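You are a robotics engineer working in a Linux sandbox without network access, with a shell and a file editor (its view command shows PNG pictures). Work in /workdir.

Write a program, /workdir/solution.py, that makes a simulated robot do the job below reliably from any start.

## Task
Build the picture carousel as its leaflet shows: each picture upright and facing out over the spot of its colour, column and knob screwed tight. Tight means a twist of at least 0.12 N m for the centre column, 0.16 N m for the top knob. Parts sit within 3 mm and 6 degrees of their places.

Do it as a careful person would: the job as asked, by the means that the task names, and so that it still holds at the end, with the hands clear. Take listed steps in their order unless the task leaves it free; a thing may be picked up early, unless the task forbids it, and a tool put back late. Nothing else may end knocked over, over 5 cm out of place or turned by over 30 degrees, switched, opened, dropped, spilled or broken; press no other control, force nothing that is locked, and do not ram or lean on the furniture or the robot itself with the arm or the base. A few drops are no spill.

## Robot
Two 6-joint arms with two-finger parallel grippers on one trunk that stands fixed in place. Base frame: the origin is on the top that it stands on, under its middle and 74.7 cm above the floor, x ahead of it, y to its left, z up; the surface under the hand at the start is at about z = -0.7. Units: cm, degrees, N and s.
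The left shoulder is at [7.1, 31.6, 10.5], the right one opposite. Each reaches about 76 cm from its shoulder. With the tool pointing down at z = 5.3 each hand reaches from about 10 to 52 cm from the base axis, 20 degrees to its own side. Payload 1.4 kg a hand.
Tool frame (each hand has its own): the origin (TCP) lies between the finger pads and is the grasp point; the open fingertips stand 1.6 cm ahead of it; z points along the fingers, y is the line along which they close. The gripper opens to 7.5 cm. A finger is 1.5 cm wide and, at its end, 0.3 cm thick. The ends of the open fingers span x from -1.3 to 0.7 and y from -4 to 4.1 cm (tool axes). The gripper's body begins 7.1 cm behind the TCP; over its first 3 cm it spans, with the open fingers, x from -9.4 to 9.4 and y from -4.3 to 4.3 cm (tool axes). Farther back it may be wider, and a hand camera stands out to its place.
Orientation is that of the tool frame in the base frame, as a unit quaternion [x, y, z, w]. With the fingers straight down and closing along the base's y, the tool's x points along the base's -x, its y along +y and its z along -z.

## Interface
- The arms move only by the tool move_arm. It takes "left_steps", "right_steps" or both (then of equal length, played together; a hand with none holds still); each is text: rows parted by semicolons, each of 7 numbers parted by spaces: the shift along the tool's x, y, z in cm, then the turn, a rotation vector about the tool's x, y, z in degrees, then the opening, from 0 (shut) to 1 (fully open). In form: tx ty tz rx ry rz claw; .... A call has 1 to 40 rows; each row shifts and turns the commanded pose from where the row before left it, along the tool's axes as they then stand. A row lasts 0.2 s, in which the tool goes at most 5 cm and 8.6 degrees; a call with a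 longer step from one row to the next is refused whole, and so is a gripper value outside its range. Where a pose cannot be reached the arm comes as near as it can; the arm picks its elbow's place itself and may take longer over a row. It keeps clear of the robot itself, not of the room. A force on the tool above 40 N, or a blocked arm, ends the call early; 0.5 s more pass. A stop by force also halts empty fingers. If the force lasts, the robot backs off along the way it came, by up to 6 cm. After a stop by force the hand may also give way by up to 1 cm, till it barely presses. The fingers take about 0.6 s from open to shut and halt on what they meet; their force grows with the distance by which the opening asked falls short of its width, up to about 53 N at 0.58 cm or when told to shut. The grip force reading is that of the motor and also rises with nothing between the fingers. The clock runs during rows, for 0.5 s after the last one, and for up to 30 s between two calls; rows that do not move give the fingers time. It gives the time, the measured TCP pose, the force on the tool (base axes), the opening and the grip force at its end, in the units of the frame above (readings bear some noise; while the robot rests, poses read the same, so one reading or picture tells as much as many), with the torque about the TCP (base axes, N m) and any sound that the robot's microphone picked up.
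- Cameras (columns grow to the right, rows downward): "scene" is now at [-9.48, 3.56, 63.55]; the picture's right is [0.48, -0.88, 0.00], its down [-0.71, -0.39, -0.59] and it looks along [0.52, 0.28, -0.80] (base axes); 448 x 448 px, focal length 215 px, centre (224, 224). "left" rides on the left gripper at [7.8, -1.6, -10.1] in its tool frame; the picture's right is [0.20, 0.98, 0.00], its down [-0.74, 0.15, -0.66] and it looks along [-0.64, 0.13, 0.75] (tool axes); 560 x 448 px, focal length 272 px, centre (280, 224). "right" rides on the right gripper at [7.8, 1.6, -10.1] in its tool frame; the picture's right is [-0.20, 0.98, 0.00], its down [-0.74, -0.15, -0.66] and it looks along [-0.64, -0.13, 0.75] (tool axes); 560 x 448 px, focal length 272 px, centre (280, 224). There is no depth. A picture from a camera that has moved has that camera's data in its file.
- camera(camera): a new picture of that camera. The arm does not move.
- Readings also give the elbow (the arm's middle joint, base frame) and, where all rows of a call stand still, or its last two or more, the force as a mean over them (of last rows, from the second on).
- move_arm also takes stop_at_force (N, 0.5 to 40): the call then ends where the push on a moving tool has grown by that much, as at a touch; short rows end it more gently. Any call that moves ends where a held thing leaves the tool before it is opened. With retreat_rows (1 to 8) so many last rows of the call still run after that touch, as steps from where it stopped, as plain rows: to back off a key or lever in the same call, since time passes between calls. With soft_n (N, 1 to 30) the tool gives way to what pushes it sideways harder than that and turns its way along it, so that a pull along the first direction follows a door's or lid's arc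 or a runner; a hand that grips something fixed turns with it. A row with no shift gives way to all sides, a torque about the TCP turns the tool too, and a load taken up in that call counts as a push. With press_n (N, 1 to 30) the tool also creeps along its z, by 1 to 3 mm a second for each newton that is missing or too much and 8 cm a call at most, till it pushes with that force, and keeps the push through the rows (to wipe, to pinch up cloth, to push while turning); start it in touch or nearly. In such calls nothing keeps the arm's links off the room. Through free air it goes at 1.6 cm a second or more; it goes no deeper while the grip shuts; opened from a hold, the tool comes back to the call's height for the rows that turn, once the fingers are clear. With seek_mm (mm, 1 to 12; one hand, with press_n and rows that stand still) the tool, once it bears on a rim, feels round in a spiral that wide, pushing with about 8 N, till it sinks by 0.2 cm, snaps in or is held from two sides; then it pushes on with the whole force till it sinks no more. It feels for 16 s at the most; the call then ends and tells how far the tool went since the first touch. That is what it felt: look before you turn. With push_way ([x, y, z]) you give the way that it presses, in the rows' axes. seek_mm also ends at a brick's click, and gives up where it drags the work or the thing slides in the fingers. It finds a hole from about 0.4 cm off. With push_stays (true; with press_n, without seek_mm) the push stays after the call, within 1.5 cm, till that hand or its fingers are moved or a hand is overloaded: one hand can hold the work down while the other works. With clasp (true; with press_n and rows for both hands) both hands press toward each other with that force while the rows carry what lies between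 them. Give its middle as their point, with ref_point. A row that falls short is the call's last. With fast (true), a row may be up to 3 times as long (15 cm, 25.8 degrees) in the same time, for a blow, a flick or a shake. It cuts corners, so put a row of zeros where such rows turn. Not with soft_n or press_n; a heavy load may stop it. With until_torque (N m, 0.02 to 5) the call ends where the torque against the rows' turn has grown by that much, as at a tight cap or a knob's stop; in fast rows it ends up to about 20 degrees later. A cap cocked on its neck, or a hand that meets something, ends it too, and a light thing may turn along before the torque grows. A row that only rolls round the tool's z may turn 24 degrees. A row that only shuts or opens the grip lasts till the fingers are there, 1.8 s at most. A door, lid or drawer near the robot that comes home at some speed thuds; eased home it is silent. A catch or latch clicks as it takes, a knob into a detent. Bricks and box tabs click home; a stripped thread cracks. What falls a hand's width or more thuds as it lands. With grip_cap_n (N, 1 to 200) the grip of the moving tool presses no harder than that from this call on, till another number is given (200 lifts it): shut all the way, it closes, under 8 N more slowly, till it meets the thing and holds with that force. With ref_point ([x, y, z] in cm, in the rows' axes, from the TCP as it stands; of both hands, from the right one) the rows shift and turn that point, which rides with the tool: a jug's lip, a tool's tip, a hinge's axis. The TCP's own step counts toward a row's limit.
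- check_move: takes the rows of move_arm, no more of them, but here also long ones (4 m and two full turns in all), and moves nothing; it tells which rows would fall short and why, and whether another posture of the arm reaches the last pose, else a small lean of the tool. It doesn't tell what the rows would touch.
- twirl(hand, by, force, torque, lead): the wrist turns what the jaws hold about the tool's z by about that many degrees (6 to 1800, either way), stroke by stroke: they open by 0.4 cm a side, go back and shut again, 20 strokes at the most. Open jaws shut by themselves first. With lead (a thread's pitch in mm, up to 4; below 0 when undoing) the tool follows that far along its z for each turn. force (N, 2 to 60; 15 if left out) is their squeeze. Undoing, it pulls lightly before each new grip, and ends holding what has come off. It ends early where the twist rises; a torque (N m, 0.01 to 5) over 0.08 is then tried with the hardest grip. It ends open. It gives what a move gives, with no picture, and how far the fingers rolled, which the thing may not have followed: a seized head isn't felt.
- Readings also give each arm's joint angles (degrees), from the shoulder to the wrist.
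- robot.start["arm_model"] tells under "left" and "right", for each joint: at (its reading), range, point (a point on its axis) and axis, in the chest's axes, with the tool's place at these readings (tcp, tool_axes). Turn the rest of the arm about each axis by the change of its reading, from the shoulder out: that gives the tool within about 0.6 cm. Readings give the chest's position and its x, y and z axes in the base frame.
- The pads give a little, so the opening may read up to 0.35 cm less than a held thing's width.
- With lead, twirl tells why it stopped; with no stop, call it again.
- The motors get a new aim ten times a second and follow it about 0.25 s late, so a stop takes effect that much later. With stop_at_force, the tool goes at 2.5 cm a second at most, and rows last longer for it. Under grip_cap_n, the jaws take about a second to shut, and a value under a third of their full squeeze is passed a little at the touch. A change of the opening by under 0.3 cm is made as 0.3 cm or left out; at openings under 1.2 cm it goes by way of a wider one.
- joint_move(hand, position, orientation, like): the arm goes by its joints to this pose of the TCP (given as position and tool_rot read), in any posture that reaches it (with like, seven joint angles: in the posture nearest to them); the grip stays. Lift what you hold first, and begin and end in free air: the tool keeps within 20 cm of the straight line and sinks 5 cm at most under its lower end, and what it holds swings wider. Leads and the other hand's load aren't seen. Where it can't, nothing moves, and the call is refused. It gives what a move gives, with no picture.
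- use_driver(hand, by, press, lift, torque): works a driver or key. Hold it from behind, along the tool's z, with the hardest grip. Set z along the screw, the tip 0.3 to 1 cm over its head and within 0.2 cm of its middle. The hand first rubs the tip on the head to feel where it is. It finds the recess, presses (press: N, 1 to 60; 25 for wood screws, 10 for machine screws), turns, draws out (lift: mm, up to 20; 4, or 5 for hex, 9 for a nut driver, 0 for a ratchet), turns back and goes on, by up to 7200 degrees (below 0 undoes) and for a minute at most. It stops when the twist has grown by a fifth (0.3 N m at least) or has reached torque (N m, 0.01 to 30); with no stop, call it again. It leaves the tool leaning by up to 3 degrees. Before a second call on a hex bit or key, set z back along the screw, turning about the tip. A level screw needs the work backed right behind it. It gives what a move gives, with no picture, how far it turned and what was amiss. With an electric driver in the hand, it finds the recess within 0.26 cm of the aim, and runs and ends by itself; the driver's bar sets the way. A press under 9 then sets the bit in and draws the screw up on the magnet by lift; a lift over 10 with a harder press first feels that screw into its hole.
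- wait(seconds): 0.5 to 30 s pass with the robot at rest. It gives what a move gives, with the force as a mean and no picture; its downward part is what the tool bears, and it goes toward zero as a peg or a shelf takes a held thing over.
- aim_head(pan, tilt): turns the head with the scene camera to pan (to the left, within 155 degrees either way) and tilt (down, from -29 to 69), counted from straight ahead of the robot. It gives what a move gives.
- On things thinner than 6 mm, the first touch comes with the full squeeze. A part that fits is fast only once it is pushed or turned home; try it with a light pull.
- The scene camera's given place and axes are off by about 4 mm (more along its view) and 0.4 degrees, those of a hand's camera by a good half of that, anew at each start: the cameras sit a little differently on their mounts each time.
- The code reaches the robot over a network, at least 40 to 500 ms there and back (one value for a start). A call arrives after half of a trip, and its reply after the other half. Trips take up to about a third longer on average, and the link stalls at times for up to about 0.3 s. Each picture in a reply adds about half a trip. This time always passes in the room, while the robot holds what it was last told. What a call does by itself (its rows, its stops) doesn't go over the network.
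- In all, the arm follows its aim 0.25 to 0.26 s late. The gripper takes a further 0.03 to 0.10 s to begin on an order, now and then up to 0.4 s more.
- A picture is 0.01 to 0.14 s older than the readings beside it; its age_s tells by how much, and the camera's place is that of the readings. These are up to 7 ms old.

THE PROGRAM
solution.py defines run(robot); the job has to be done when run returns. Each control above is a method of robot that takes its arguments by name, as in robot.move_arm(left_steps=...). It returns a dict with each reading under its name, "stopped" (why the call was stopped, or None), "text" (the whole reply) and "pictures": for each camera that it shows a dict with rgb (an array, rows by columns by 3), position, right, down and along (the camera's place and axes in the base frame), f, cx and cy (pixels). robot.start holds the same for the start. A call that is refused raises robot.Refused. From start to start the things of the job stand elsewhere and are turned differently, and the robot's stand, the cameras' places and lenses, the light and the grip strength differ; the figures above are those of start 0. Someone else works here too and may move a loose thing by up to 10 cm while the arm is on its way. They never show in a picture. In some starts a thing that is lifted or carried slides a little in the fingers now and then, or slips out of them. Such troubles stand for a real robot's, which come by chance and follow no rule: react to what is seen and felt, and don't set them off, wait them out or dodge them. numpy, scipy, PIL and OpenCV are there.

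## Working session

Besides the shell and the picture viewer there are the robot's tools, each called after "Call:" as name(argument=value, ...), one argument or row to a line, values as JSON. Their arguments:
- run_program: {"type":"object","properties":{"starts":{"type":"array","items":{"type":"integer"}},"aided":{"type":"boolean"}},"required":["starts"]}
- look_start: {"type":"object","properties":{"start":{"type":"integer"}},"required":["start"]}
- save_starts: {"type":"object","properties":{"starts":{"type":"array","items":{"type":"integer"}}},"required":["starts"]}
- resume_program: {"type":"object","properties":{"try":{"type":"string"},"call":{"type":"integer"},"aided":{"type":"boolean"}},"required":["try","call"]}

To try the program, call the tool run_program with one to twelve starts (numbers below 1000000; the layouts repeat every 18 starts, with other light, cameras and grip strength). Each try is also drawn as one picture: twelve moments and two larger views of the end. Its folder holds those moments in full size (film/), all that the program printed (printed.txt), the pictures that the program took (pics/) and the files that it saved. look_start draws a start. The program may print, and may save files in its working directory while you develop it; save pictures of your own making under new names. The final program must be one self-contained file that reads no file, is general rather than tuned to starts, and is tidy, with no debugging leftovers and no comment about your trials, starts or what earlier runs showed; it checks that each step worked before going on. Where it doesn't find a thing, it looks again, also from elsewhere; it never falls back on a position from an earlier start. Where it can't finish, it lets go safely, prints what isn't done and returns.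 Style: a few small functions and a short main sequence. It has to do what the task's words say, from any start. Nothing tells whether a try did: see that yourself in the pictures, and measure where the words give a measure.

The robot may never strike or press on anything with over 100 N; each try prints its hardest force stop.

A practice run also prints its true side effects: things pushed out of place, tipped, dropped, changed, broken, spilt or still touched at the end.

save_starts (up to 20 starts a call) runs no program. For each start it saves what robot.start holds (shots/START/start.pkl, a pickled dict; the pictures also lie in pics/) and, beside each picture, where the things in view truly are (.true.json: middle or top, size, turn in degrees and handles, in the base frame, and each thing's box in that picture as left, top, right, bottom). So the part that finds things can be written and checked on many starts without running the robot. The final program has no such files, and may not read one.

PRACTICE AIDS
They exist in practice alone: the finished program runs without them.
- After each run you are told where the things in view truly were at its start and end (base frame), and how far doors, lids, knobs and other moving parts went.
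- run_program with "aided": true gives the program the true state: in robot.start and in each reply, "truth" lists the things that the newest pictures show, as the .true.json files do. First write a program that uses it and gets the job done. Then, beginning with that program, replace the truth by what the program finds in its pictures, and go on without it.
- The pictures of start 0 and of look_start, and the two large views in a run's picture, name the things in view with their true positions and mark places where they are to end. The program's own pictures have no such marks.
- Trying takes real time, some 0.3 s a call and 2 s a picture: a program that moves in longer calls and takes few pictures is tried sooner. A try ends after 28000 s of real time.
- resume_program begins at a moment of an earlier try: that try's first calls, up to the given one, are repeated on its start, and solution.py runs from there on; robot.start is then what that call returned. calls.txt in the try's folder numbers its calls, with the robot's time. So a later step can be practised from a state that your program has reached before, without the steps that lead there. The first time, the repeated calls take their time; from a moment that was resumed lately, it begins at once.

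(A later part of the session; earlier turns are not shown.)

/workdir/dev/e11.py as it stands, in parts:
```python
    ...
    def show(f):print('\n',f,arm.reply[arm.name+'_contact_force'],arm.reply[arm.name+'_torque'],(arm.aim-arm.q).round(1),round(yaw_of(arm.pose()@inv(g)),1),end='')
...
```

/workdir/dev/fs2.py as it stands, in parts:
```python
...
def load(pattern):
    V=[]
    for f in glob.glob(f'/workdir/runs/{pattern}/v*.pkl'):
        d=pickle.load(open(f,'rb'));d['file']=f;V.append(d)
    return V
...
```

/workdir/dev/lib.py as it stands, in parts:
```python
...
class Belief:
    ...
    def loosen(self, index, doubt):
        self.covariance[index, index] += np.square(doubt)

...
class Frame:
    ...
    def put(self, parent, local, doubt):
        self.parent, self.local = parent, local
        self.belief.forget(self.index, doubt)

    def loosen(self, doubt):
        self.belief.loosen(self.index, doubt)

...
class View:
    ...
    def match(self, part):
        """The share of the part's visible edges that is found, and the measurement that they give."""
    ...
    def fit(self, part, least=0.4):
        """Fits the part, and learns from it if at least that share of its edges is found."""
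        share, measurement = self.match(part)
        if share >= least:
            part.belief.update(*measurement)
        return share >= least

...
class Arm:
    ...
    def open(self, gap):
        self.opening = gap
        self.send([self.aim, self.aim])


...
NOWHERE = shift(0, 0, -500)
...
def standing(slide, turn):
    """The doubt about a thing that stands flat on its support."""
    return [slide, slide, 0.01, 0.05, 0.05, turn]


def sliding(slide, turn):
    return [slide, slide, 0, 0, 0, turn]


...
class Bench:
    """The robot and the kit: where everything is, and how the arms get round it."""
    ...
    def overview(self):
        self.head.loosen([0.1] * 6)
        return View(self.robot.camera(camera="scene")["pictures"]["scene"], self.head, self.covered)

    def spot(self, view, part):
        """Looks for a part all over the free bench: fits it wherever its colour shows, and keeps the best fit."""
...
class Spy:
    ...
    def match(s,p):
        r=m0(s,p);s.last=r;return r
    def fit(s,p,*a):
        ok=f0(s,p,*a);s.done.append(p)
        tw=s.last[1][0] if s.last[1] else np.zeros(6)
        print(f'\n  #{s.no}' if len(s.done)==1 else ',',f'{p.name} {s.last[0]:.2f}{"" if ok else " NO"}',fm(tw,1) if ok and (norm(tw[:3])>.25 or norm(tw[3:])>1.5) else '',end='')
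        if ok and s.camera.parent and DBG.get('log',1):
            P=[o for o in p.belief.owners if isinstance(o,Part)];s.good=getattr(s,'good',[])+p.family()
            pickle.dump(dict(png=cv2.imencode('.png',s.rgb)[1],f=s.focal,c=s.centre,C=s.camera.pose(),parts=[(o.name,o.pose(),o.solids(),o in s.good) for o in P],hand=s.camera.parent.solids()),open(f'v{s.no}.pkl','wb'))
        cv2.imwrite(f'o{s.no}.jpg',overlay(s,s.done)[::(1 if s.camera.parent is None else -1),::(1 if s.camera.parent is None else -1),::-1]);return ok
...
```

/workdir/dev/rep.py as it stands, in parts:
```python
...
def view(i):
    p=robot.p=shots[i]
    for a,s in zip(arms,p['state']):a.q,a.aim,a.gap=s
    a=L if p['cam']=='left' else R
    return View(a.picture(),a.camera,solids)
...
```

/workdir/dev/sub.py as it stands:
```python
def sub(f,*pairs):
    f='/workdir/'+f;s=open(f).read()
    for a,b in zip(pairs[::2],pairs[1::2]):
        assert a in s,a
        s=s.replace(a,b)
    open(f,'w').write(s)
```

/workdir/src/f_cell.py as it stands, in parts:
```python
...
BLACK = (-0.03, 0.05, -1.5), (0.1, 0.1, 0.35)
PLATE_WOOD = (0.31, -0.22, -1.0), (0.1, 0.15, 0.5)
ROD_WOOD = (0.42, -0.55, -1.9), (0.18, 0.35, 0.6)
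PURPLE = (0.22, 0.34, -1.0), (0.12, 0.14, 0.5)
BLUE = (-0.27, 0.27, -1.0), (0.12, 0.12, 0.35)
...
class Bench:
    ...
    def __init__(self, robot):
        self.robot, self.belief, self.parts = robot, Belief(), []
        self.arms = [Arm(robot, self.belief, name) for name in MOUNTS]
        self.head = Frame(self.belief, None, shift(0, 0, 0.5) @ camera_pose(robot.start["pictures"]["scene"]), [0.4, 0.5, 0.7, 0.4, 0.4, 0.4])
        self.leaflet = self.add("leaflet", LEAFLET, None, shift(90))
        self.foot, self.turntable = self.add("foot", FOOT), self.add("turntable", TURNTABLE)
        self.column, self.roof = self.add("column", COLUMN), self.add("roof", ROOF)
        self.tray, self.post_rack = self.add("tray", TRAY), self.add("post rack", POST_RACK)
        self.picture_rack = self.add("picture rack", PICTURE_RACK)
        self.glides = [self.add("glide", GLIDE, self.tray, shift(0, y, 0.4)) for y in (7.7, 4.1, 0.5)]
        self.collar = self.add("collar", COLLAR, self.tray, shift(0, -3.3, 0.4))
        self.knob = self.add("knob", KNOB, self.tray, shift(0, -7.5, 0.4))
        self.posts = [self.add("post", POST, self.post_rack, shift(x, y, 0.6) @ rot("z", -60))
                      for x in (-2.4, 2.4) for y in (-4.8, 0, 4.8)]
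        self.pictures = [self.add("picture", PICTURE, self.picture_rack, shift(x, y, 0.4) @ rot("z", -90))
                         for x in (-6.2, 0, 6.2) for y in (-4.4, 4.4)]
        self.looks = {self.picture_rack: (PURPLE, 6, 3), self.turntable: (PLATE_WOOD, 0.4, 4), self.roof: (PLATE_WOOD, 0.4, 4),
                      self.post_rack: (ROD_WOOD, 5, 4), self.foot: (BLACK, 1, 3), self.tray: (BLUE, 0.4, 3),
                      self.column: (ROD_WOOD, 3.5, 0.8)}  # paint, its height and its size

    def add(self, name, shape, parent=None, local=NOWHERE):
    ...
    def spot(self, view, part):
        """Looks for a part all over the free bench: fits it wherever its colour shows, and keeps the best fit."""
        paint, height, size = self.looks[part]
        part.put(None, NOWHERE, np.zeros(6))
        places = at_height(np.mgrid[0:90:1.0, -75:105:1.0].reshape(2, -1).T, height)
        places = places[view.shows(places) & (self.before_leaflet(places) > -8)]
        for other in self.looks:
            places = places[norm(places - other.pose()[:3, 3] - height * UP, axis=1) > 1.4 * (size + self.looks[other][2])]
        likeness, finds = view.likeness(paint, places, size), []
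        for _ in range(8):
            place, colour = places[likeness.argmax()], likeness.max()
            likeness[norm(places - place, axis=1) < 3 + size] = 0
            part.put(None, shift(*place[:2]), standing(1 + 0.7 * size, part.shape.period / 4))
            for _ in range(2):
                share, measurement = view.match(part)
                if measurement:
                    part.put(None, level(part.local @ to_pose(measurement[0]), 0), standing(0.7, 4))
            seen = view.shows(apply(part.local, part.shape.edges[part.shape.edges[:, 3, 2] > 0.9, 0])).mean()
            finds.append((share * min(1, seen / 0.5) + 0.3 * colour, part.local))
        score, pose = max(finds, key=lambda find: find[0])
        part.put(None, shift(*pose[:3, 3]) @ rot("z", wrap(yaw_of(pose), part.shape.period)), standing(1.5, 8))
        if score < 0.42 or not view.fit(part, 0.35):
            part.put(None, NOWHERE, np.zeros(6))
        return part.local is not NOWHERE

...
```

```bash
cd /workdir; cat src/h_job.py; cat dev/e13.py; cat dev/go.sh dev/fk.sh dev/s.sh dev/o.sh
```

```text
# ---------------------------------------------------------------- joining parts

# For each part: how deep it goes into its seat, how exactly it has to be turned, and the push that seats it.
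FITS = {"glide": (0.4, 20, 0), "turntable": (0.65, 20, 6), "column": (0.4, 20, 4), "post": (0.8, 2, 8),
        "picture": (8.6, 2, 3), "roof": (3.5, 2, 8), "collar": (1.7, 20, 0), "knob": (0.3, 20, 4)}
ANY_TURN = rot("z", np.arange(0, 360, 15))


def fetch(bench, part, base, seats):
    """Takes the part and carries it over the handiest of the seats. Gives the arm and that seat."""
    depth = FITS[part.name][0]
    choice = plan(bench, part, base.pose() @ seats, depth)
    if not choice:
        raise Trouble(f"the {part.name} is out of reach")
    _, arm, grasp, number = choice
    if not arm.held:
        reach(bench, arm, part, grasp)
        hold(arm, part)
        arm.move(straight(arm, 2 * UP), 0.4)
        track(bench.look(arm), part)
    mouth = base.pose() @ shift(0, 0, depth) @ seats[number]
    bench.travel(arm, lifted(arm, arm.solve(mouth @ inv(part.pose()) @ arm.pose()), 3))
    return arm, seats[number]


def call_watcher(bench, arm, base):
    """Brings the other hand's camera to where it sees the base from the side, if it gets there."""
    watcher = bench.other(arm)
    watcher.opening = FULL_GAP
    q = viewpoint(bench, watcher, base, distances=(20, 28, 36))
    if q is None:
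        return None
    bench.travel(watcher, q)
    return watcher


def set_in(bench, arm, base, seat, watcher=None):
    """Feels the held part into the mouth of its seat, trying again all round if it lands on the rim, and pushes it home."""
    part = arm.held
    depth, turn, push = FITS[part.name]
    for nudge in [(0, 0), (0, 0), *ring(5, 0.15)]:
        q = offer(bench, arm, base, shift(*nudge, depth) @ seat, [0.12, 0.12, 1, 2, 2, turn], watcher)
        dip(arm, q, min(depth, 1.2), 1.5)
        shake(arm, 2)
        if watcher:
            watch(bench, arm, base, watcher)
        if height_over(part, base.pose() @ seat) < depth - min(depth, 1.2) / 2:
            break
        arm.move([lifted(arm, arm.q, 1.5)], 0.3)
    else:
        raise Trouble(f"the {part.name} does not go in")
    if depth > 1:
        arm.move(straight(arm, (base.pose() @ seat - part.pose())[:3, 3]), 0.2)
    if push:
        press(arm, push)


def recover(bench):
    """Draws the hands back, and looks where everything is now."""
    for arm in bench.arms:
        if arm.held and not is_gripped(arm, arm.held):
            arm.held.put(None, level(arm.held.pose(), 0), standing(3, 30))
            arm.held = None
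        if not arm.held:
            arm.open(max(arm.opening, min(arm.gap + 1.7, FULL_GAP)))
        arm.move(straight(arm, np.clip(22 - arm.pose()[2, 3], 0.1, 10) * UP), 0.3)
        if not arm.in_step:
            arm.get_in_step()
    for arm in sorted(bench.arms, key=lambda arm: bool(arm.held)):
        bench.park(arm)
    view = bench.overview()
    for part in bench.looks:
        if not part.parent:
            track(view, part, far=4)


def persistent(action):
    """Lets an action recover and try again."""
    def attempts(bench, *arguments, **options):
        for _ in range(3):
            try:
                return action(bench, *arguments, **options)
            except Trouble as trouble:
                print(f"Trying again, since {trouble}.")
                recover(bench)
        return action(bench, *arguments, **options)
    return attempts


@persistent
def mount(bench, part, base, seats, watched=False):
    arm, seat = fetch(bench, part, base, seats)
    set_in(bench, arm, base, seat, call_watcher(bench, arm, base) if watched else None)
    part.put(base, seat, [0.05, 0.05, 0.2, 1.5, 1.5, 2])
    let_go(arm, part)
    view = bench.look(arm)
    track(view, base)
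    view.fit(part)


def arc(bench, arm, pose):
    """Joint angles that turn the held part clockwise at this pose, in steps of 7.5 degrees as far as the arm can.

    Gives the whole arc and its rest from here on.
    """
    grasp = inv(arm.held.pose()) @ arm.pose()
    q = arm.solve(pose @ rot("z", np.arange(180, -181, -7.5)) @ grasp)
    free = np.isfinite(effort(q)) & (bench.clearance(arm, q - SHOULDER, gap_for(arm.held)) > 0.1)
    first, last = 24 - np.argmin([*free[23::-1], False]), 24 + np.argmin([*free[25:], False])
    return q[first + (last - first) % 6:last + 1], q[24:last + 1]


def stroke(arm, way, force):
    """Turns the held part along the way with a growing push. Gives the twist against the turn at its end."""
    centre, forces = arm.held.pose()[:3, 3], np.interp(np.arange(len(way)) - len(way), [-9, -5], [3, force])
    goals = [q + arm.strain(q, centre, -push * UP) for q, push in zip(way, forces)]
    arm.move(goals[:-5:2] + goals[-5:], 2)
    return arm.reply[arm.name + "_torque"][2]


@persistent
def screw(bench, part, start, home, tight):
    """Screws the part onto its stud. The push on it brakes the turntable, which slips before the thread can strip."""
    table = bench.turntable
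    arm, seat = fetch(bench, part, table, shift(0, 0, start) @ ANY_TURN)
    set_in(bench, arm, table, seat, call_watcher(bench, arm, table))
    bench.park(bench.other(arm))
    whole, rest = arc(bench, arm, table.pose() @ shift(0, 0, home - start) @ seat)
    stroke(arm, rest, 3)
    twists, force = [], 150 * tight + 8
    while len(twists) < 3 or twists[-1] - np.median(twists[:4]) < 1.4 * tight:
        if len(twists) * len(whole) * 7.5 > 3600:
            raise Trouble(f"the {part.name} does not get tight")
        arm.send([arm.q] * 2)
        arm.open(gap_for(part) + 0.4)
        arm.move(whole[::-3], 3)
        grip(arm, part)
        twists.append(stroke(arm, whole, force))
        if twists[-1] - np.median(twists[:4]) > 0.08 and arm.reply[arm.name + "_contact_force"][2] < 31:
            force += 3
    arm.send([arm.q] * 2)
    table.loosen(sliding(0.1, 18))
    track(bench.look(arm), table)
    part.put(table, shift(0, 0, home) @ rot("z", yaw_of(inv(table.pose()) @ part.pose())), standing(0.02, 2))
    let_go(arm, part)


def turn_table(bench, degrees):
    """Turns the turntable by its column."""
    column, table, count = bench.column, bench.turntable, int(abs(degrees) / 100) + 1
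    for _ in range(count):
        turns = rot("z", np.linspace(0, degrees / count, 15))
        _, arm, grasp, _ = plan(bench, column, column.pose() @ turns[-1:], 0)
        reach(bench, arm, column, grasp)
        arm.move([q + arm.strain(q, column.pose()[:3, 3], -3 * UP) for q in arm.solve(column.pose() @ turns @ grasp)])
        table.local = table.local @ turns[-1]
        table.loosen(sliding(0.1, 4))
        let_go(arm, column)
        track(bench.look(arm), table)


def inspect(bench, part):
    """Yields close views of the part, each from somewhere else."""
    for arm in sorted(bench.arms, key=lambda arm: norm((part.pose() - arm.base.pose())[:2, 3])):
        used, arm.opening = [], FULL_GAP
        bench.park(bench.other(arm))
        while len(used) < 3 and (q := viewpoint(bench, arm, part, used, (14, 22))) is not None:
            used.append(q)
            bench.travel(arm, q)
            yield bench.look(arm)


def tell_colours(bench, part, patches):
    """For each colour, the number of the patch on the part that has it."""
    hues = np.full(len(patches), np.nan)
    for view in inspect(bench, part):
        if track(view, part):
            hues = np.where(np.isnan(hues), [view.hue(apply(part.pose(), patch)) for patch in patches], hues)
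            misfit = np.nan_to_num(wrap(np.subtract.outer(list(COLOURS.values()), hues))) ** 2
            rows, numbers = linear_sum_assignment(misfit)
            if not np.isnan(hues).any() and misfit[rows, numbers].max() < 50 ** 2:
                return dict(zip(COLOURS, numbers))
    raise Trouble(f"the colours on the {part.name} cannot be told")


# ---------------------------------------------------------------- the leaflet's steps

def fit_glides(bench):
    for glide, pocket in zip(bench.glides, POCKETS):
        mount(bench, glide, bench.foot, shift(*pocket, 1.6) @ ANY_TURN)


def fit_turntable(bench):
    mount(bench, bench.turntable, bench.foot, shift(0, 0, 2.3) @ ANY_TURN, watched=True)
    bench.turntable.put(None, level(bench.turntable.pose(), 2.3), standing(0.1, 1))
    bench.foot.put(bench.turntable, shift(0, 0, -2.3), standing(0.03, 0))


def fit_column(bench):
    screw(bench, bench.column, 4.1, 3.5, 0.12)


def fit_posts(bench):
    def distance(pose):
        return norm((pose - bench.arms[0].base.pose())[:2, 3])

    sockets = [rot("z", 60 * k) @ shift(SOCKETS[0, 0], 0, 0.95) for k in range(6)]
    sockets.sort(key=lambda socket: -distance(bench.turntable.pose() @ socket))
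    for post, socket in zip(sorted(bench.posts, key=lambda post: distance(post.pose())), sockets):
        mount(bench, post, bench.turntable, socket @ rot("z", np.arange(0, 360, 120)))


def fit_pictures(bench):
    table, border = bench.turntable, np.array([(x, -0.15, 8.35) for x in np.linspace(-2.4, 2.4, 9)])
    spots = tell_colours(bench, table, [at_height(ring(5, 0.2, 0, spot), 1.75) for spot in SPOTS])
    pictures = tell_colours(bench, bench.picture_rack, [apply(picture.local, border) for picture in bench.pictures])
    for colour in COLOURS:
        picture = bench.pictures[pictures[colour]]
        seat = rot("z", 120 + 60 * spots[colour]) @ shift(0, -5.72, 1.75)
        costs = {turn: choice[0] + 0.8 * (turn != 0) + abs(turn) / 400 for turn in range(-160, 181, 20)
                 if (choice := plan_turned(bench, picture, seat, turn))}
        turn = min(costs, key=costs.get, default=0)
        if turn:
            turn_table(bench, turn)
        mount(bench, picture, table, seat[None])


def plan_turned(bench, picture, seat, turn):
    table, pose = bench.turntable, bench.turntable.local
    table.local = pose @ rot("z", turn)
    choice = plan(bench, picture, table.pose() @ seat[None], FITS["picture"][0])
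    table.local = pose
    return choice


def fit_roof(bench):
    mount(bench, bench.roof, bench.turntable, shift(0, 0, 10.45) @ rot("z", np.arange(0, 360, 60)), watched=True)


def fit_collar(bench):
    mount(bench, bench.collar, bench.turntable, shift(0, 0, 12.25) @ ANY_TURN)


def fit_knob(bench):
    screw(bench, bench.knob, 13.6, 13.15, 0.16)

@guarded
def run(robot):
    b=Bench(Spy(robot));survey(b)
    for a in b.arms: calibrate(b,a)
    save(b,'cal')
    for f in (fit_glides,fit_turntable,fit_column,fit_posts,fit_pictures,fit_roof,fit_collar,fit_knob):f(b)
    for a in b.arms:b.park(a)
# usage: go.sh e9 FAKESTART|- [RUN/checkpoint]
cd /workdir; sh dev/mk.sh; cat dev/lib.py dev/$1.py > solution.py
if [ -n "$3" ]; then python3 -c "
import zlib,base64;print('CHECK=',base64.b64encode(zlib.compress(open('/workdir/runs/$3.pkl','rb').read())))" >> solution.py; grep "SAVE $(basename $3) " runs/$(dirname $3)/out.txt; fi
if [ "$2" != - ]; then cd /tmp/f; (cat /workdir/solution.py /workdir/dev/fake.py; echo "DBG['log']=0;run(Fake($2))") > f.py; OMP_NUM_THREADS=1 python3 f.py; tail -n ${N:-3} out.txt | cut -c1-200; fi
# fk.sh START : kinematic dry run of solution.py
mkdir -p /tmp/f$1; cd /tmp/f$1; rm -f *; (cat /workdir/solution.py /workdir/dev/fake.py; echo "DBG['log']=0;run(Fake($1))") > f.py; OMP_NUM_THREADS=1 python3 f.py
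echo "$1: $(grep -E 'TAKE|TURN|Try|Error|Trouble' out.txt | sed -E 's/ t=[0-9.]+ call=[0-9]+//; s/ \[.*//; s/TAKE (...)[a-z]* (.)[a-z]* pitch /\1.\2/' | cut -c1-120| tr '\n' ' ') arcs $(grep -oE ' s [0-9]+' out.txt | uniq | tr -d '\n')"
for d in /workdir/runs/$1*; do echo "$(basename $d): $(grep -oE 'TAKE [a-z]+|Trying again.*|[A-Za-z]*Error.*|Trouble.*|Refused.*| ! .*' $d/out.txt | sed -E 's/TAKE (....)[a-z]*/\1/; s/Trying again, since the/~/' | cut -c1-110 | uniq -c | sed -E 's/^ *1 //; s/^ +//' | tr '\n' ' ')"; done
d=$(ls -d /workdir/runs/${1}* | tail -1); cut -c1-${W:-200} $d/out.txt | grep -v '^$' | grep -Ev "${V:-zzzz}" | tail -c ${C:-7000}
```

```bash
cd /workdir; cat dev/dbg0.py; cat dev/mk.sh dev/sv3.py dev/fake.py dev/mont.py dev/zoom.py; ls runs | tail -20
```

```text
import pickle,sys,time
np.set_printoptions(precision=2,suppress=True,linewidth=200)
def overlay(view,parts,sc=1.5):
    im=cv2.resize((255*(view.rgb/255.)**.75).astype(np.uint8),None,fx=sc,fy=sc,interpolation=cv2.INTER_CUBIC)
    for p in parts:
        e=view.visible_edges(p)
        for u in view.project(apply(inv(view.camera.pose())@p.pose(),e[:,0])):
            cv2.circle(im,tuple((((u+.5)*sc-.5)*16).round().astype(int).tolist()),14,(0,255,255),-1,cv2.LINE_AA,4)
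    return im
class Spy:
    def __init__(s,robot,n=0): s.r=robot;s.n=n;s.start=robot.start;s.Refused=robot.Refused;s.pics=0;s.truth=[];s.t=0
    def __getattr__(s,k):
        if k.startswith('__'):raise AttributeError(k)
        f=getattr(s.r,k)
        def g(**kw):
            s.n+=1;r=f(**kw);s.t=r.get('time',s.t)
            if r.get('truth'):s.truth=r['truth'];s.watch()
            if k!='camera':
                for l in r['text'].split('\n'):
                    if l and not l.startswith(('time','left_','right_','chest','head')) and 'joints allow' not in l:print('\n   !',k,l,end='')
            return r
        return g
    def watch(s):
        for t in s.truth:
            if 'centre' in t and not any(k in t['name'] for k in ('glide','post')) and any(k in t['name'] for k in ('carousel','turnt','small','rack','tray','collar','knob','column')):
                o=DBG.get(t['name']);n=np.r_[t['centre'],t['yaw'],t['tilt']]
                if o is None or norm((o-n)[:3])>.25 or abs(wrap(o-n)[3:]).max()>3.5:
                    if o is not None and DBG.get('held','?') not in t['name']:print(' MOVED',t['name'].replace('small ',''),fm((n-o)[:3],1),round(wrap(n[3]-o[3])),'tilt',int(n[4]),end='')
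                    DBG[t['name']]=n
    def __reduce__(s): return (int,())
DBG=dict(n=0)
def hook():
    sys.stdout=open('out.txt','w',buffering=1)
    i0,f0,m0=View.__init__,View.fit,View.match
    def init(s,*a):
        i0(s,*a);s.no=DBG['n'];DBG['n']+=1;s.done=[]
    def match(s,p):
        r=m0(s,p);s.last=r;return r
    def fit(s,p,*a):
        ok=f0(s,p,*a);s.done.append(p)
        tw=s.last[1][0] if s.last[1] else np.zeros(6)
        print(f'\n  #{s.no}' if len(s.done)==1 else ',',f'{p.name} {s.last[0]:.2f}{"" if ok else " NO"}',fm(tw,1) if ok and (norm(tw[:3])>.25 or norm(tw[3:])>1.5) else '',end='')
        if ok and s.camera.parent and DBG.get('log',1):
            P=[o for o in p.belief.owners if isinstance(o,Part)];s.good=getattr(s,'good',[])+p.family()
            pickle.dump(dict(png=cv2.imencode('.png',s.rgb)[1],f=s.focal,c=s.centre,C=s.camera.pose(),parts=[(o.name,o.pose(),o.solids(),o in s.good) for o in P],hand=s.camera.parent.solids()),open(f'v{s.no}.pkl','wb'))
        cv2.imwrite(f'o{s.no}.jpg',overlay(s,s.done)[::(1 if s.camera.parent is None else -1),::(1 if s.camera.parent is None else -1),::-1]);return ok
    View.__init__,View.fit,View.match=init,fit,match
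    def wrapf(name,after):
        f=globals()[name]
        def g(*a,**k):
            r=f(*a,**k);after(r,*a,**k);return r
        globals()[name]=g
    wrapf('landing',lambda r,arm,*a:print(f' m{r[1]:.1f}',end=''))
    wrapf('hold',lambda r,arm,p:DBG.update(held=p.name))
    wrapf('let_go',lambda *a,**k:DBG.update(held='?'))
    r0=reach
    def reach2(b,arm,p,g):
        print('\nTAKE',p.name,f't={b.robot.t} call={b.robot.n}',arm.name,'pitch',round(180-tilt_of(g)),arm.solve(p.pose()@g).round().astype(int).tolist(),end='');r0(b,arm,p,g)
    globals()['reach']=reach2
    o0=offer
    def offer2(b,arm,base,mouth,*a):
        DBG.update(b=b,base=base,mouth=mouth);q=o0(b,arm,base,mouth,*a);where('hover',arm);return q
    globals()['offer']=offer2
    for n in ('dip','shake','press'):wrapf(n,lambda r,arm,*a,n=n:where(n,arm))
    wrapf('watch',lambda r,b,arm,base,w:rel(b,arm.held,base))
    wrapf('mount',lambda r,b,p,base,*a,**k:(rel(b,p,base),save(b,f'c{b.robot.n}')))
    wrapf('screw',lambda r,b,p,*a,**k:(rel(b,p,b.turntable),save(b,f'c{b.robot.n}')))
    wrapf('stroke',lambda r,arm,way,f:print(f' s{len(way)}/{f:.0f}/{arm.reply[arm.name+"_contact_force"][2]:.0f}:{r}',end=''))
    wrapf('tell_colours',lambda r,*a:print('\ncolours',[int(x) for x in r.values()],end=''))
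    wrapf('turn_table',lambda r,b,d:print('\nTURNED',d,end=''))
    h0=View.hue
    View.hue=lambda s,p:(h:=h0(s,p),print(f' h{h:.0f}',end=''))[0]
    g0=grip
    def grip2(arm,p,*a,**k):
        T=inv(arm.pose())@p.pose();h=apply(inv(T),pad_of(p))[0,2];arm.held or print(' pad',h.round(2),fm((apply(T,h*UP)[0]-pad_of(p))[:2]),end='')
        try:return g0(arm,p,*a,**k)
        finally:arm.held or print(' gap',arm.gap,end='')
    globals()['grip']=grip2
def true(b,p):
    c=apply(p.pose(),UP*(10.4 if p.name=='post' else 3 if p.name=='foot' else p.shape.edges[:,0,2].max())/2)[0]
    T=[t for t in b.robot.truth if p.name in t['name'] and 'centre' in t]
    if T:
        t=min(T,key=lambda t:norm(np.array(t['centre'])-c));print('\n   TRUE',p.name,t['centre'],t['yaw'],t['tilt'],t['foot_top_z'],'est',c,round(float(yaw_of(p.pose())),1),round(float(tilt_of(p.pose())),1),end='')
class Pk(pickle.Pickler):
    def persistent_id(s,o):
        if isinstance(o,type) and globals().get(o.__name__) is o and o.__module__==Pk.__module__:return o.__name__
        if isinstance(o,Shape):return [k for k,v in globals().items() if v is o][0]
class Unp(pickle.Unpickler):
    def persistent_load(s,n): return globals()[n]
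def save(b,name,*extra):
    print('\nSAVE',name,'call',b.robot.n,'t',b.robot.t)
    with open(name+'.pkl','wb') as f:Pk(f).dump((b,b.robot.n,extra))
def restore(robot,path=None):
    import io,zlib,base64
    b,n,extra=Unp(open(path,'rb') if path else io.BytesIO(zlib.decompress(base64.b64decode(CHECK)))).load();b.robot=robot and Spy(robot,n)
    for a in b.arms:a.robot=b.robot
    if hasattr(robot,'T') and type(robot).__name__=='Fake':robot.T={a.name:shift(6,30*a.side)@forward(a.side,a.aim) for a in b.arms}
    return b,extra
def guarded(f):
    def run(robot):
        import traceback
        hook()
        try:f(robot)
        except Exception:print(''.join(traceback.format_exc().splitlines(True)[-1:]),file=sys.stdout);traceback.print_exc(file=open('tb.txt','w'))
    return run
def fm(v,d=2):return '('+' '.join(f'{x:.{d}f}'.replace('0.','.') if abs(x)<1 else f'{x:.{d}f}' for x in v)+')'
def where(tag,arm):
    t=to_twist(inv(DBG['base'].pose()@DBG['mouth'])@arm.held.pose())
    print('\n  ' if tag in('hover','press') else '',tag,fm(t[:3]),fm(t[3:],0),'F',round(arm.reply[arm.name+'_contact_force'][2]),end='')
def truth_of(b,p):
    h=dict(post=10.4,foot=3,turntable=4.5).get(p.name,p.shape.edges[:,0,2].max());c=apply(p.pose(),UP*h/2)[0]
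    T=[t for t in b.robot.truth if p.name in t['name'] and 'centre' in t and ('rack' in p.name)==('rack' in t['name'])]
    return c,min(T,key=lambda t:norm(np.array(t['centre'])-c),default=None)
def rel(b,p,base):
    (c,t),(c0,t0)=truth_of(b,p),truth_of(b,base)
    t0=DBG[base]=t0 or DBG.get(base)
    if t and t0 and norm(t['centre']-c)<3:print(' ERR',fm(c-c0-t['centre']+t0['centre']),'z',round(t['centre'][2]-t['size'][2]/2-t0['centre'][2]+t0['size'][2]/2,2),'tilt',t['tilt'],t0['tilt'],end='')
cd /workdir/dev; cat ../src/[a-z]_*.py dbg0.py > lib.py
from lib import *
from tr import *
import json
for d in sorted(glob.glob('/workdir/runs/025*'))[int(sys.argv[1])::2]:
    s=int(d.split('start')[1]);f=sorted(glob.glob(d+'/pics/*scene.png'));f=[x for x in f if 3<int(x[-13:-10])<14][0]
    p=dict(json.load(open(f[:-3]+'json')),rgb=cv2.imread(f)[...,::-1].copy())
    class R:
        start=start(s)
        def camera(s,camera):return dict(pictures=dict(scene=p))
    b=Bench(R());t0=time.time()
    for a in b.arms:a.q=np.array([-125,15,65,80,90,0.])
    v=b.overview();print(s,[(x.name[:4],b.spot(v,x),round(float(v.match(x)[0]),2),x.pose()[:2,3].round().astype(int).tolist()) for x in b.looks],round(time.time()-t0))
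# kinematic stand-in for the robot: perfect arm, every fit succeeds without change
sys.path.insert(0,"/workdir/dev")
from tr import start as _start
class Fake:
    class Refused(Exception):pass
    def __init__(s,n):
        s.start=_start(n);s.r=dict(s.start,text='');s.T={}
        for h in MOUNTS:
            s.T[h]=shift(*s.r[h+'_position']);s.T[h][:3,:3]=Rotation.from_quat(s.r[h+'_tool_rot']).as_matrix()
    def reply(s):
        for h,T in s.T.items():s.r[h+'_position']=T[:3,3];s.r[h+'_tool_rot']=Rotation.from_matrix(T[:3,:3]).as_quat()
        return dict(s.r)
    def move_arm(s,**k):
        s.r['time']+=.7
        for h in MOUNTS:
            for row in filter(None,k.get(h+'_steps','').split(';')):
                v=np.array(row.split(),float);s.T[h]=s.T[h]@to_pose(v[:6]);s.r[h+'_finger_gap']=v[6]*7.5;s.r['time']+=.2
        return s.reply()
    def joint_move(s,**k):return s.reply()
    def camera(s,camera):
        p=dict(s.start['pictures'][camera])
        if camera in MOUNTS:
            C=s.T[camera]@to_pose(MOUNTS[camera]);p.update(position=C[:3,3],right=C[:3,0],down=C[:3,1],along=C[:3,2],rgb=p['rgb'])
        return {'pictures':{camera:p}}
STICTION[:]=0
_m=View.match
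View.match=lambda s,p:_m(s,p) if s.camera.parent is None else (.9,(np.zeros(6),np.zeros((6,6)),p.jacobian(),np.eye(6)))
def grip(arm,part,*a,**k): arm.open(0)
STIFFNESS*=1000
def stroke(arm,way,f):
    arm.move(way);DBG['k']=DBG.get('k',0)+1;print(' s',len(way),end='');return .5*(DBG['k']%6==0)
def height_over(*a):return 0
def tell_colours(b,p,x):next(inspect(b,p));return dict(zip(COLOURS,range(6) if p is b.turntable else [2,1,5,0,4,3]))
_rs=restore
def restore(r):
    b,e=_rs(r)
    for a in b.arms:a.lag*=0
    return b,e
import sys,pickle,cv2,numpy as np,glob
run=sorted(glob.glob(f'/workdir/runs/{sys.argv[1]}*'))[0]
idx=eval(sys.argv[2]);cols=int(sys.argv[3]);sc=float(sys.argv[4]);raw=len(sys.argv)>5
if raw:shots=pickle.load(open(run+'/log.pkl','rb'))[1]
ims=[]
for i in idx:
    im=(255*(shots[i]['rgb'][::-1,::-1,::-1]/255)**.7).astype(np.uint8) if raw else cv2.imread(f'{run}/o{i}.jpg')
    im=cv2.resize(im,(int(560*sc),int(448*sc)),interpolation=cv2.INTER_AREA if not raw else cv2.INTER_CUBIC)
    cv2.putText(im,f"{i}",(5,18),0,.6,(0,255,255),2);ims.append(im)
while len(ims)%cols: ims.append(ims[0]*0)
cv2.imwrite('/workdir/v/m.png',np.vstack([np.hstack(ims[i:i+cols]) for i in range(0,len(ims),cols)]))
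# zoom.py NAME HALF SCALE run:n ... : raw crop round the part nearest the camera, with its believed edges beside it
from lib import *
import glob
name,h,sc=sys.argv[1],int(sys.argv[2]),float(sys.argv[3]);ims=[]
for a in sys.argv[4:]:
    r,n=a.split(':');d=pickle.load(open(f'/workdir/runs/{r}/v{n}.pkl','rb'));C=d['C']
    P=min([p[1] for p in d['parts'] if p[0]==name],key=lambda P:norm((P-C)[:3,3]));S=globals()[name.upper()]
    X=apply(inv(C)@P,S.edges[:,0]);u=X[:,:2]/X[:,2:]*d['f']+d['c'];c=(u.min(0)+u.max(0))/2
    M=np.c_[-sc*np.eye(2),sc*(c+h)];im=cv2.warpAffine((255*(cv2.imdecode(d['png'],1)[...,::-1]/255)**.75).astype(np.uint8),M,(int(2*h*sc),)*2,flags=cv2.INTER_CUBIC)
    for x in u@M[:,:2]+M[:,2]:cv2.circle(im,tuple((x*16).round().astype(int).tolist()),14,(0,0,255),-1,cv2.LINE_AA,4)
    ims.append(im)
cv2.imwrite('/workdir/v/m.png',np.hstack(ims))
016_start1
016_start10
017_start10
017_start7
018_start10
018_start7
019_start10
019_start7
020_start10
020_start7
021_start10
022_start10
023_start10
024_start10
025_start1
025_start14
025_start4
025_start48
025_start7
025_start9
```

```bash
cd /workdir/dev; sh mk.sh; (OMP_NUM_THREADS=1 python3 sv3.py 0 & OMP_NUM_THREADS=1 python3 sv3.py 1; wait); cat sv2.py tr.py
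```

```text
14 [('pict', True, 0.69, [33, -40]), ('turn', True, 0.7, [22, -1]), ('roof', True, 0.79, [21, 19]), ('post', True, 0.47, [45, 1]), ('foot', True, 0.84, [22, -21]), ('tray', True, 0.74, [47, -39]), ('colu', True, 0.62, [44, 18])] 6
48 [('pict', True, 0.62, [28, 19]), ('turn', True, 0.36, [58, 33]), ('roof', True, 0.39, [61, -18]), ('post', True, 0.7, [42, 60]), ('foot', True, 0.63, [23, 40]), ('tray', True, 0.74, [42, 26]), ('colu', True, 0.66, [36, 73])] 5
9 [('pict', True, 0.65, [33, 15]), ('turn', True, 0.67, [37, 44]), ('roof', True, 0.65, [66, 72]), ('post', True, 0.63, [71, 36]), ('foot', True, 0.82, [50, 29]), ('tray', True, 0.77, [43, 5]), ('colu', True, 0.66, [70, 52])] 5
1 [('pict', True, 0.71, [30, -12]), ('turn', True, 0.72, [30, 33]), ('roof', True, 0.73, [33, 53]), ('post', True, 0.61, [50, 27]), ('foot', True, 0.81, [35, 10]), ('tray', True, 0.72, [44, -12]), ('colu', True, 0.64, [52, 40])] 6
4 [('pict', True, 0.7, [29, 11]), ('turn', True, 0.63, [20, 51]), ('roof', True, 0.37, [60, 16]), ('post', True, 0.67, [48, 51]), ('foot', True, 0.84, [29, 29]), ('tray', True, 0.72, [43, 17]), ('colu', True, 0.62, [50, 55])] 7
7 [('pict', True, 0.72, [26, -23]), ('turn', True, 0.67, [25, 19]), ('roof', True, 0.74, [30, 40]), ('post', True, 0.54, [46, 16]), ('foot', True, 0.82, [23, -2]), ('tray', True, 0.78, [39, -17]), ('colu', True, 0.7, [56, 26])] 5
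from lib import *
from tr import *
class Rb:
    def camera(self,camera): return self.start
for s in STARTS[int(sys.argv[1])::2]:
    r=Rb();r.start=start(s);b=Bench(r);v=b.overview()
    ok=b.spot(v,b.picture_rack),b.spot(v,b.tray)
    k=find_leaflet(b,v);sh=v.match(b.leaflet)[0]
    L=b.leaflet.pose()@rot('y',-27)
    print(s,ok,k,round(sh,2),to_twist(inv(b.tray.pose())@L),to_twist(L),[round(b.before_leaflet(a.hand_balls(np.linspace(FOLDED,np.r_[-125,PARKED[1:]],12),7.5)[0]).min()) for a in b.arms])
import json,pickle,glob,os,numpy as np
STARTS=sorted(int(os.path.basename(d)) for d in glob.glob('/workdir/shots/*') if os.path.exists(d+'/start.pkl'))
def truth(s):
    T={}
    for s2 in STARTS:
        if s2%18==s%18:
            for c in ['scene','left','right']:
                for t in json.load(open(f'/workdir/shots/{s2}/pics/000_{c}.true.json'))['things']:
                    if 'centre' in t:T[(t['name'],*np.round(t['centre'][:2]))]=t
    return list(T.values())
def start(s): return pickle.load(open(f'/workdir/shots/{s}/start.pkl','rb'))
```

```bash
cd /workdir/dev; cat > sv4.py <<'E'
from lib import *
from tr import *
import json
for d in sorted(glob.glob('/workdir/runs/025*'))[int(sys.argv[1])::2]:
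    s=int(d.split('start')[1]);f=sorted(glob.glob(d+'/pics/*scene.png'));f=[x for x in f if 3<int(x[-13:-10])<14][0]
    p=dict(json.load(open(f[:-3]+'json')),rgb=cv2.imread(f)[...,::-1].copy())
    class R:
        start=start(s)
        def camera(s,camera):return dict(pictures=dict(scene=p))
    b=Bench(R());t0=time.time()
    for a in b.arms:a.q=np.array([-125,15,65,80,90,0.])
    v=b.overview();[b.spot(v,x) for x in b.looks]
    P={x:x.local for x in (b.turntable,b.roof)};o=[]
    for x,y in ((b.turntable,b.roof),(b.roof,b.turntable)):
        y.put(None,NOWHERE,np.zeros(6));x.put(None,P[y],standing(2,8));v.fit(x,0);x.loosen(sliding(.5,3));o.append(round(float(v.match(x)[0]),2))
    print(s,o)
E
(OMP_NUM_THREADS=1 python3 sv4.py 0 & OMP_NUM_THREADS=1 python3 sv4.py 1; wait)
```

```text
14 [0.51, 0.68]
48 [0.28, 0.38]
9 [0.45, 0.66]
1 [0.53, 0.74]
4 [0.35, 0.45]
7 [0.52, 0.66]
```

```bash
cd /workdir/dev; python3 - <<'E'
from sub import sub
sub('src/f_cell.py','''        self.looks = {self.picture_rack: (PURPLE, 6, 3), self.turntable: (PLATE_WOOD, 0.4, 4), self.roof: (PLATE_WOOD, 0.4, 4),
                      self.post_rack: (ROD_WOOD, 5, 4), self.foot: (BLACK, 1, 3), self.tray: (BLUE, 0.4, 3),
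                      self.column: (ROD_WOOD, 3.5, 0.8)}  # paint, its height and its size
''','''        # What stands on the table: paint, height and size of a patch of it, and the share of its edges that has to show.
        self.looks = {self.picture_rack: (PURPLE, 6, 3, 0.45), self.turntable: (PLATE_WOOD, 0.4, 4, 0.57),
                      self.roof: (PLATE_WOOD, 0.4, 4, 0.55), self.post_rack: (ROD_WOOD, 5, 4, 0.4), self.foot: (BLACK, 1, 3, 0.5),
                      self.tray: (BLUE, 0.4, 3, 0.5), self.column: (ROD_WOOD, 3.5, 0.8, 0.45)}
''','paint, height, size = self.looks[part]','paint, height, size, least = self.looks[part]',
'not view.fit(part, 0.35)','not view.fit(part, least)')
E
cd /workdir; sh dev/go.sh e13 -; cat dev/sv.py
```

```text
from lib import *
from tr import *
from crop import show
class Rb:
    def camera(self,camera): return self.start
ims=[]
for s in STARTS[int(sys.argv[1])::2]:
    r=Rb();r.start=start(s);b=Bench(r);v=b.overview();T=truth(s);line=f'{s:2d}';t0=time.time()
    for p in b.looks:
        finds,ok=b.spot(v,p)
        key={'picture rack':'picture','post rack':'post','tray':'glide'}.get(p.name,p.name);c=[t['centre'][:2] for t in T if key in t['name']]
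        if p is b.tray:e=min([norm(np.array(x)-b.glides[0].pose()[:2,3]) for x in c],default=-1)
        else:e=norm(np.mean(c,0)-p.pose()[:2,3]) if c else -1
        sc=max(f[0] for f in finds);o=max([f[0] for f in finds if norm(f[1][:2,3]-p.local[:2,3])>2.5],default=0)
        line+=f' | {p.name[:4]} {sc:.2f}/{o:.2f} {e:4.1f}{"*" if e>2 else " "}'
        if not ok:p.put(None,NOWHERE,np.zeros(6))
    print(line,round(time.time()-t0));cv2.imwrite(f'/workdir/v/sv{s}.png',overlay(v,list(b.looks),2)[180:700,140:800,::-1])
```

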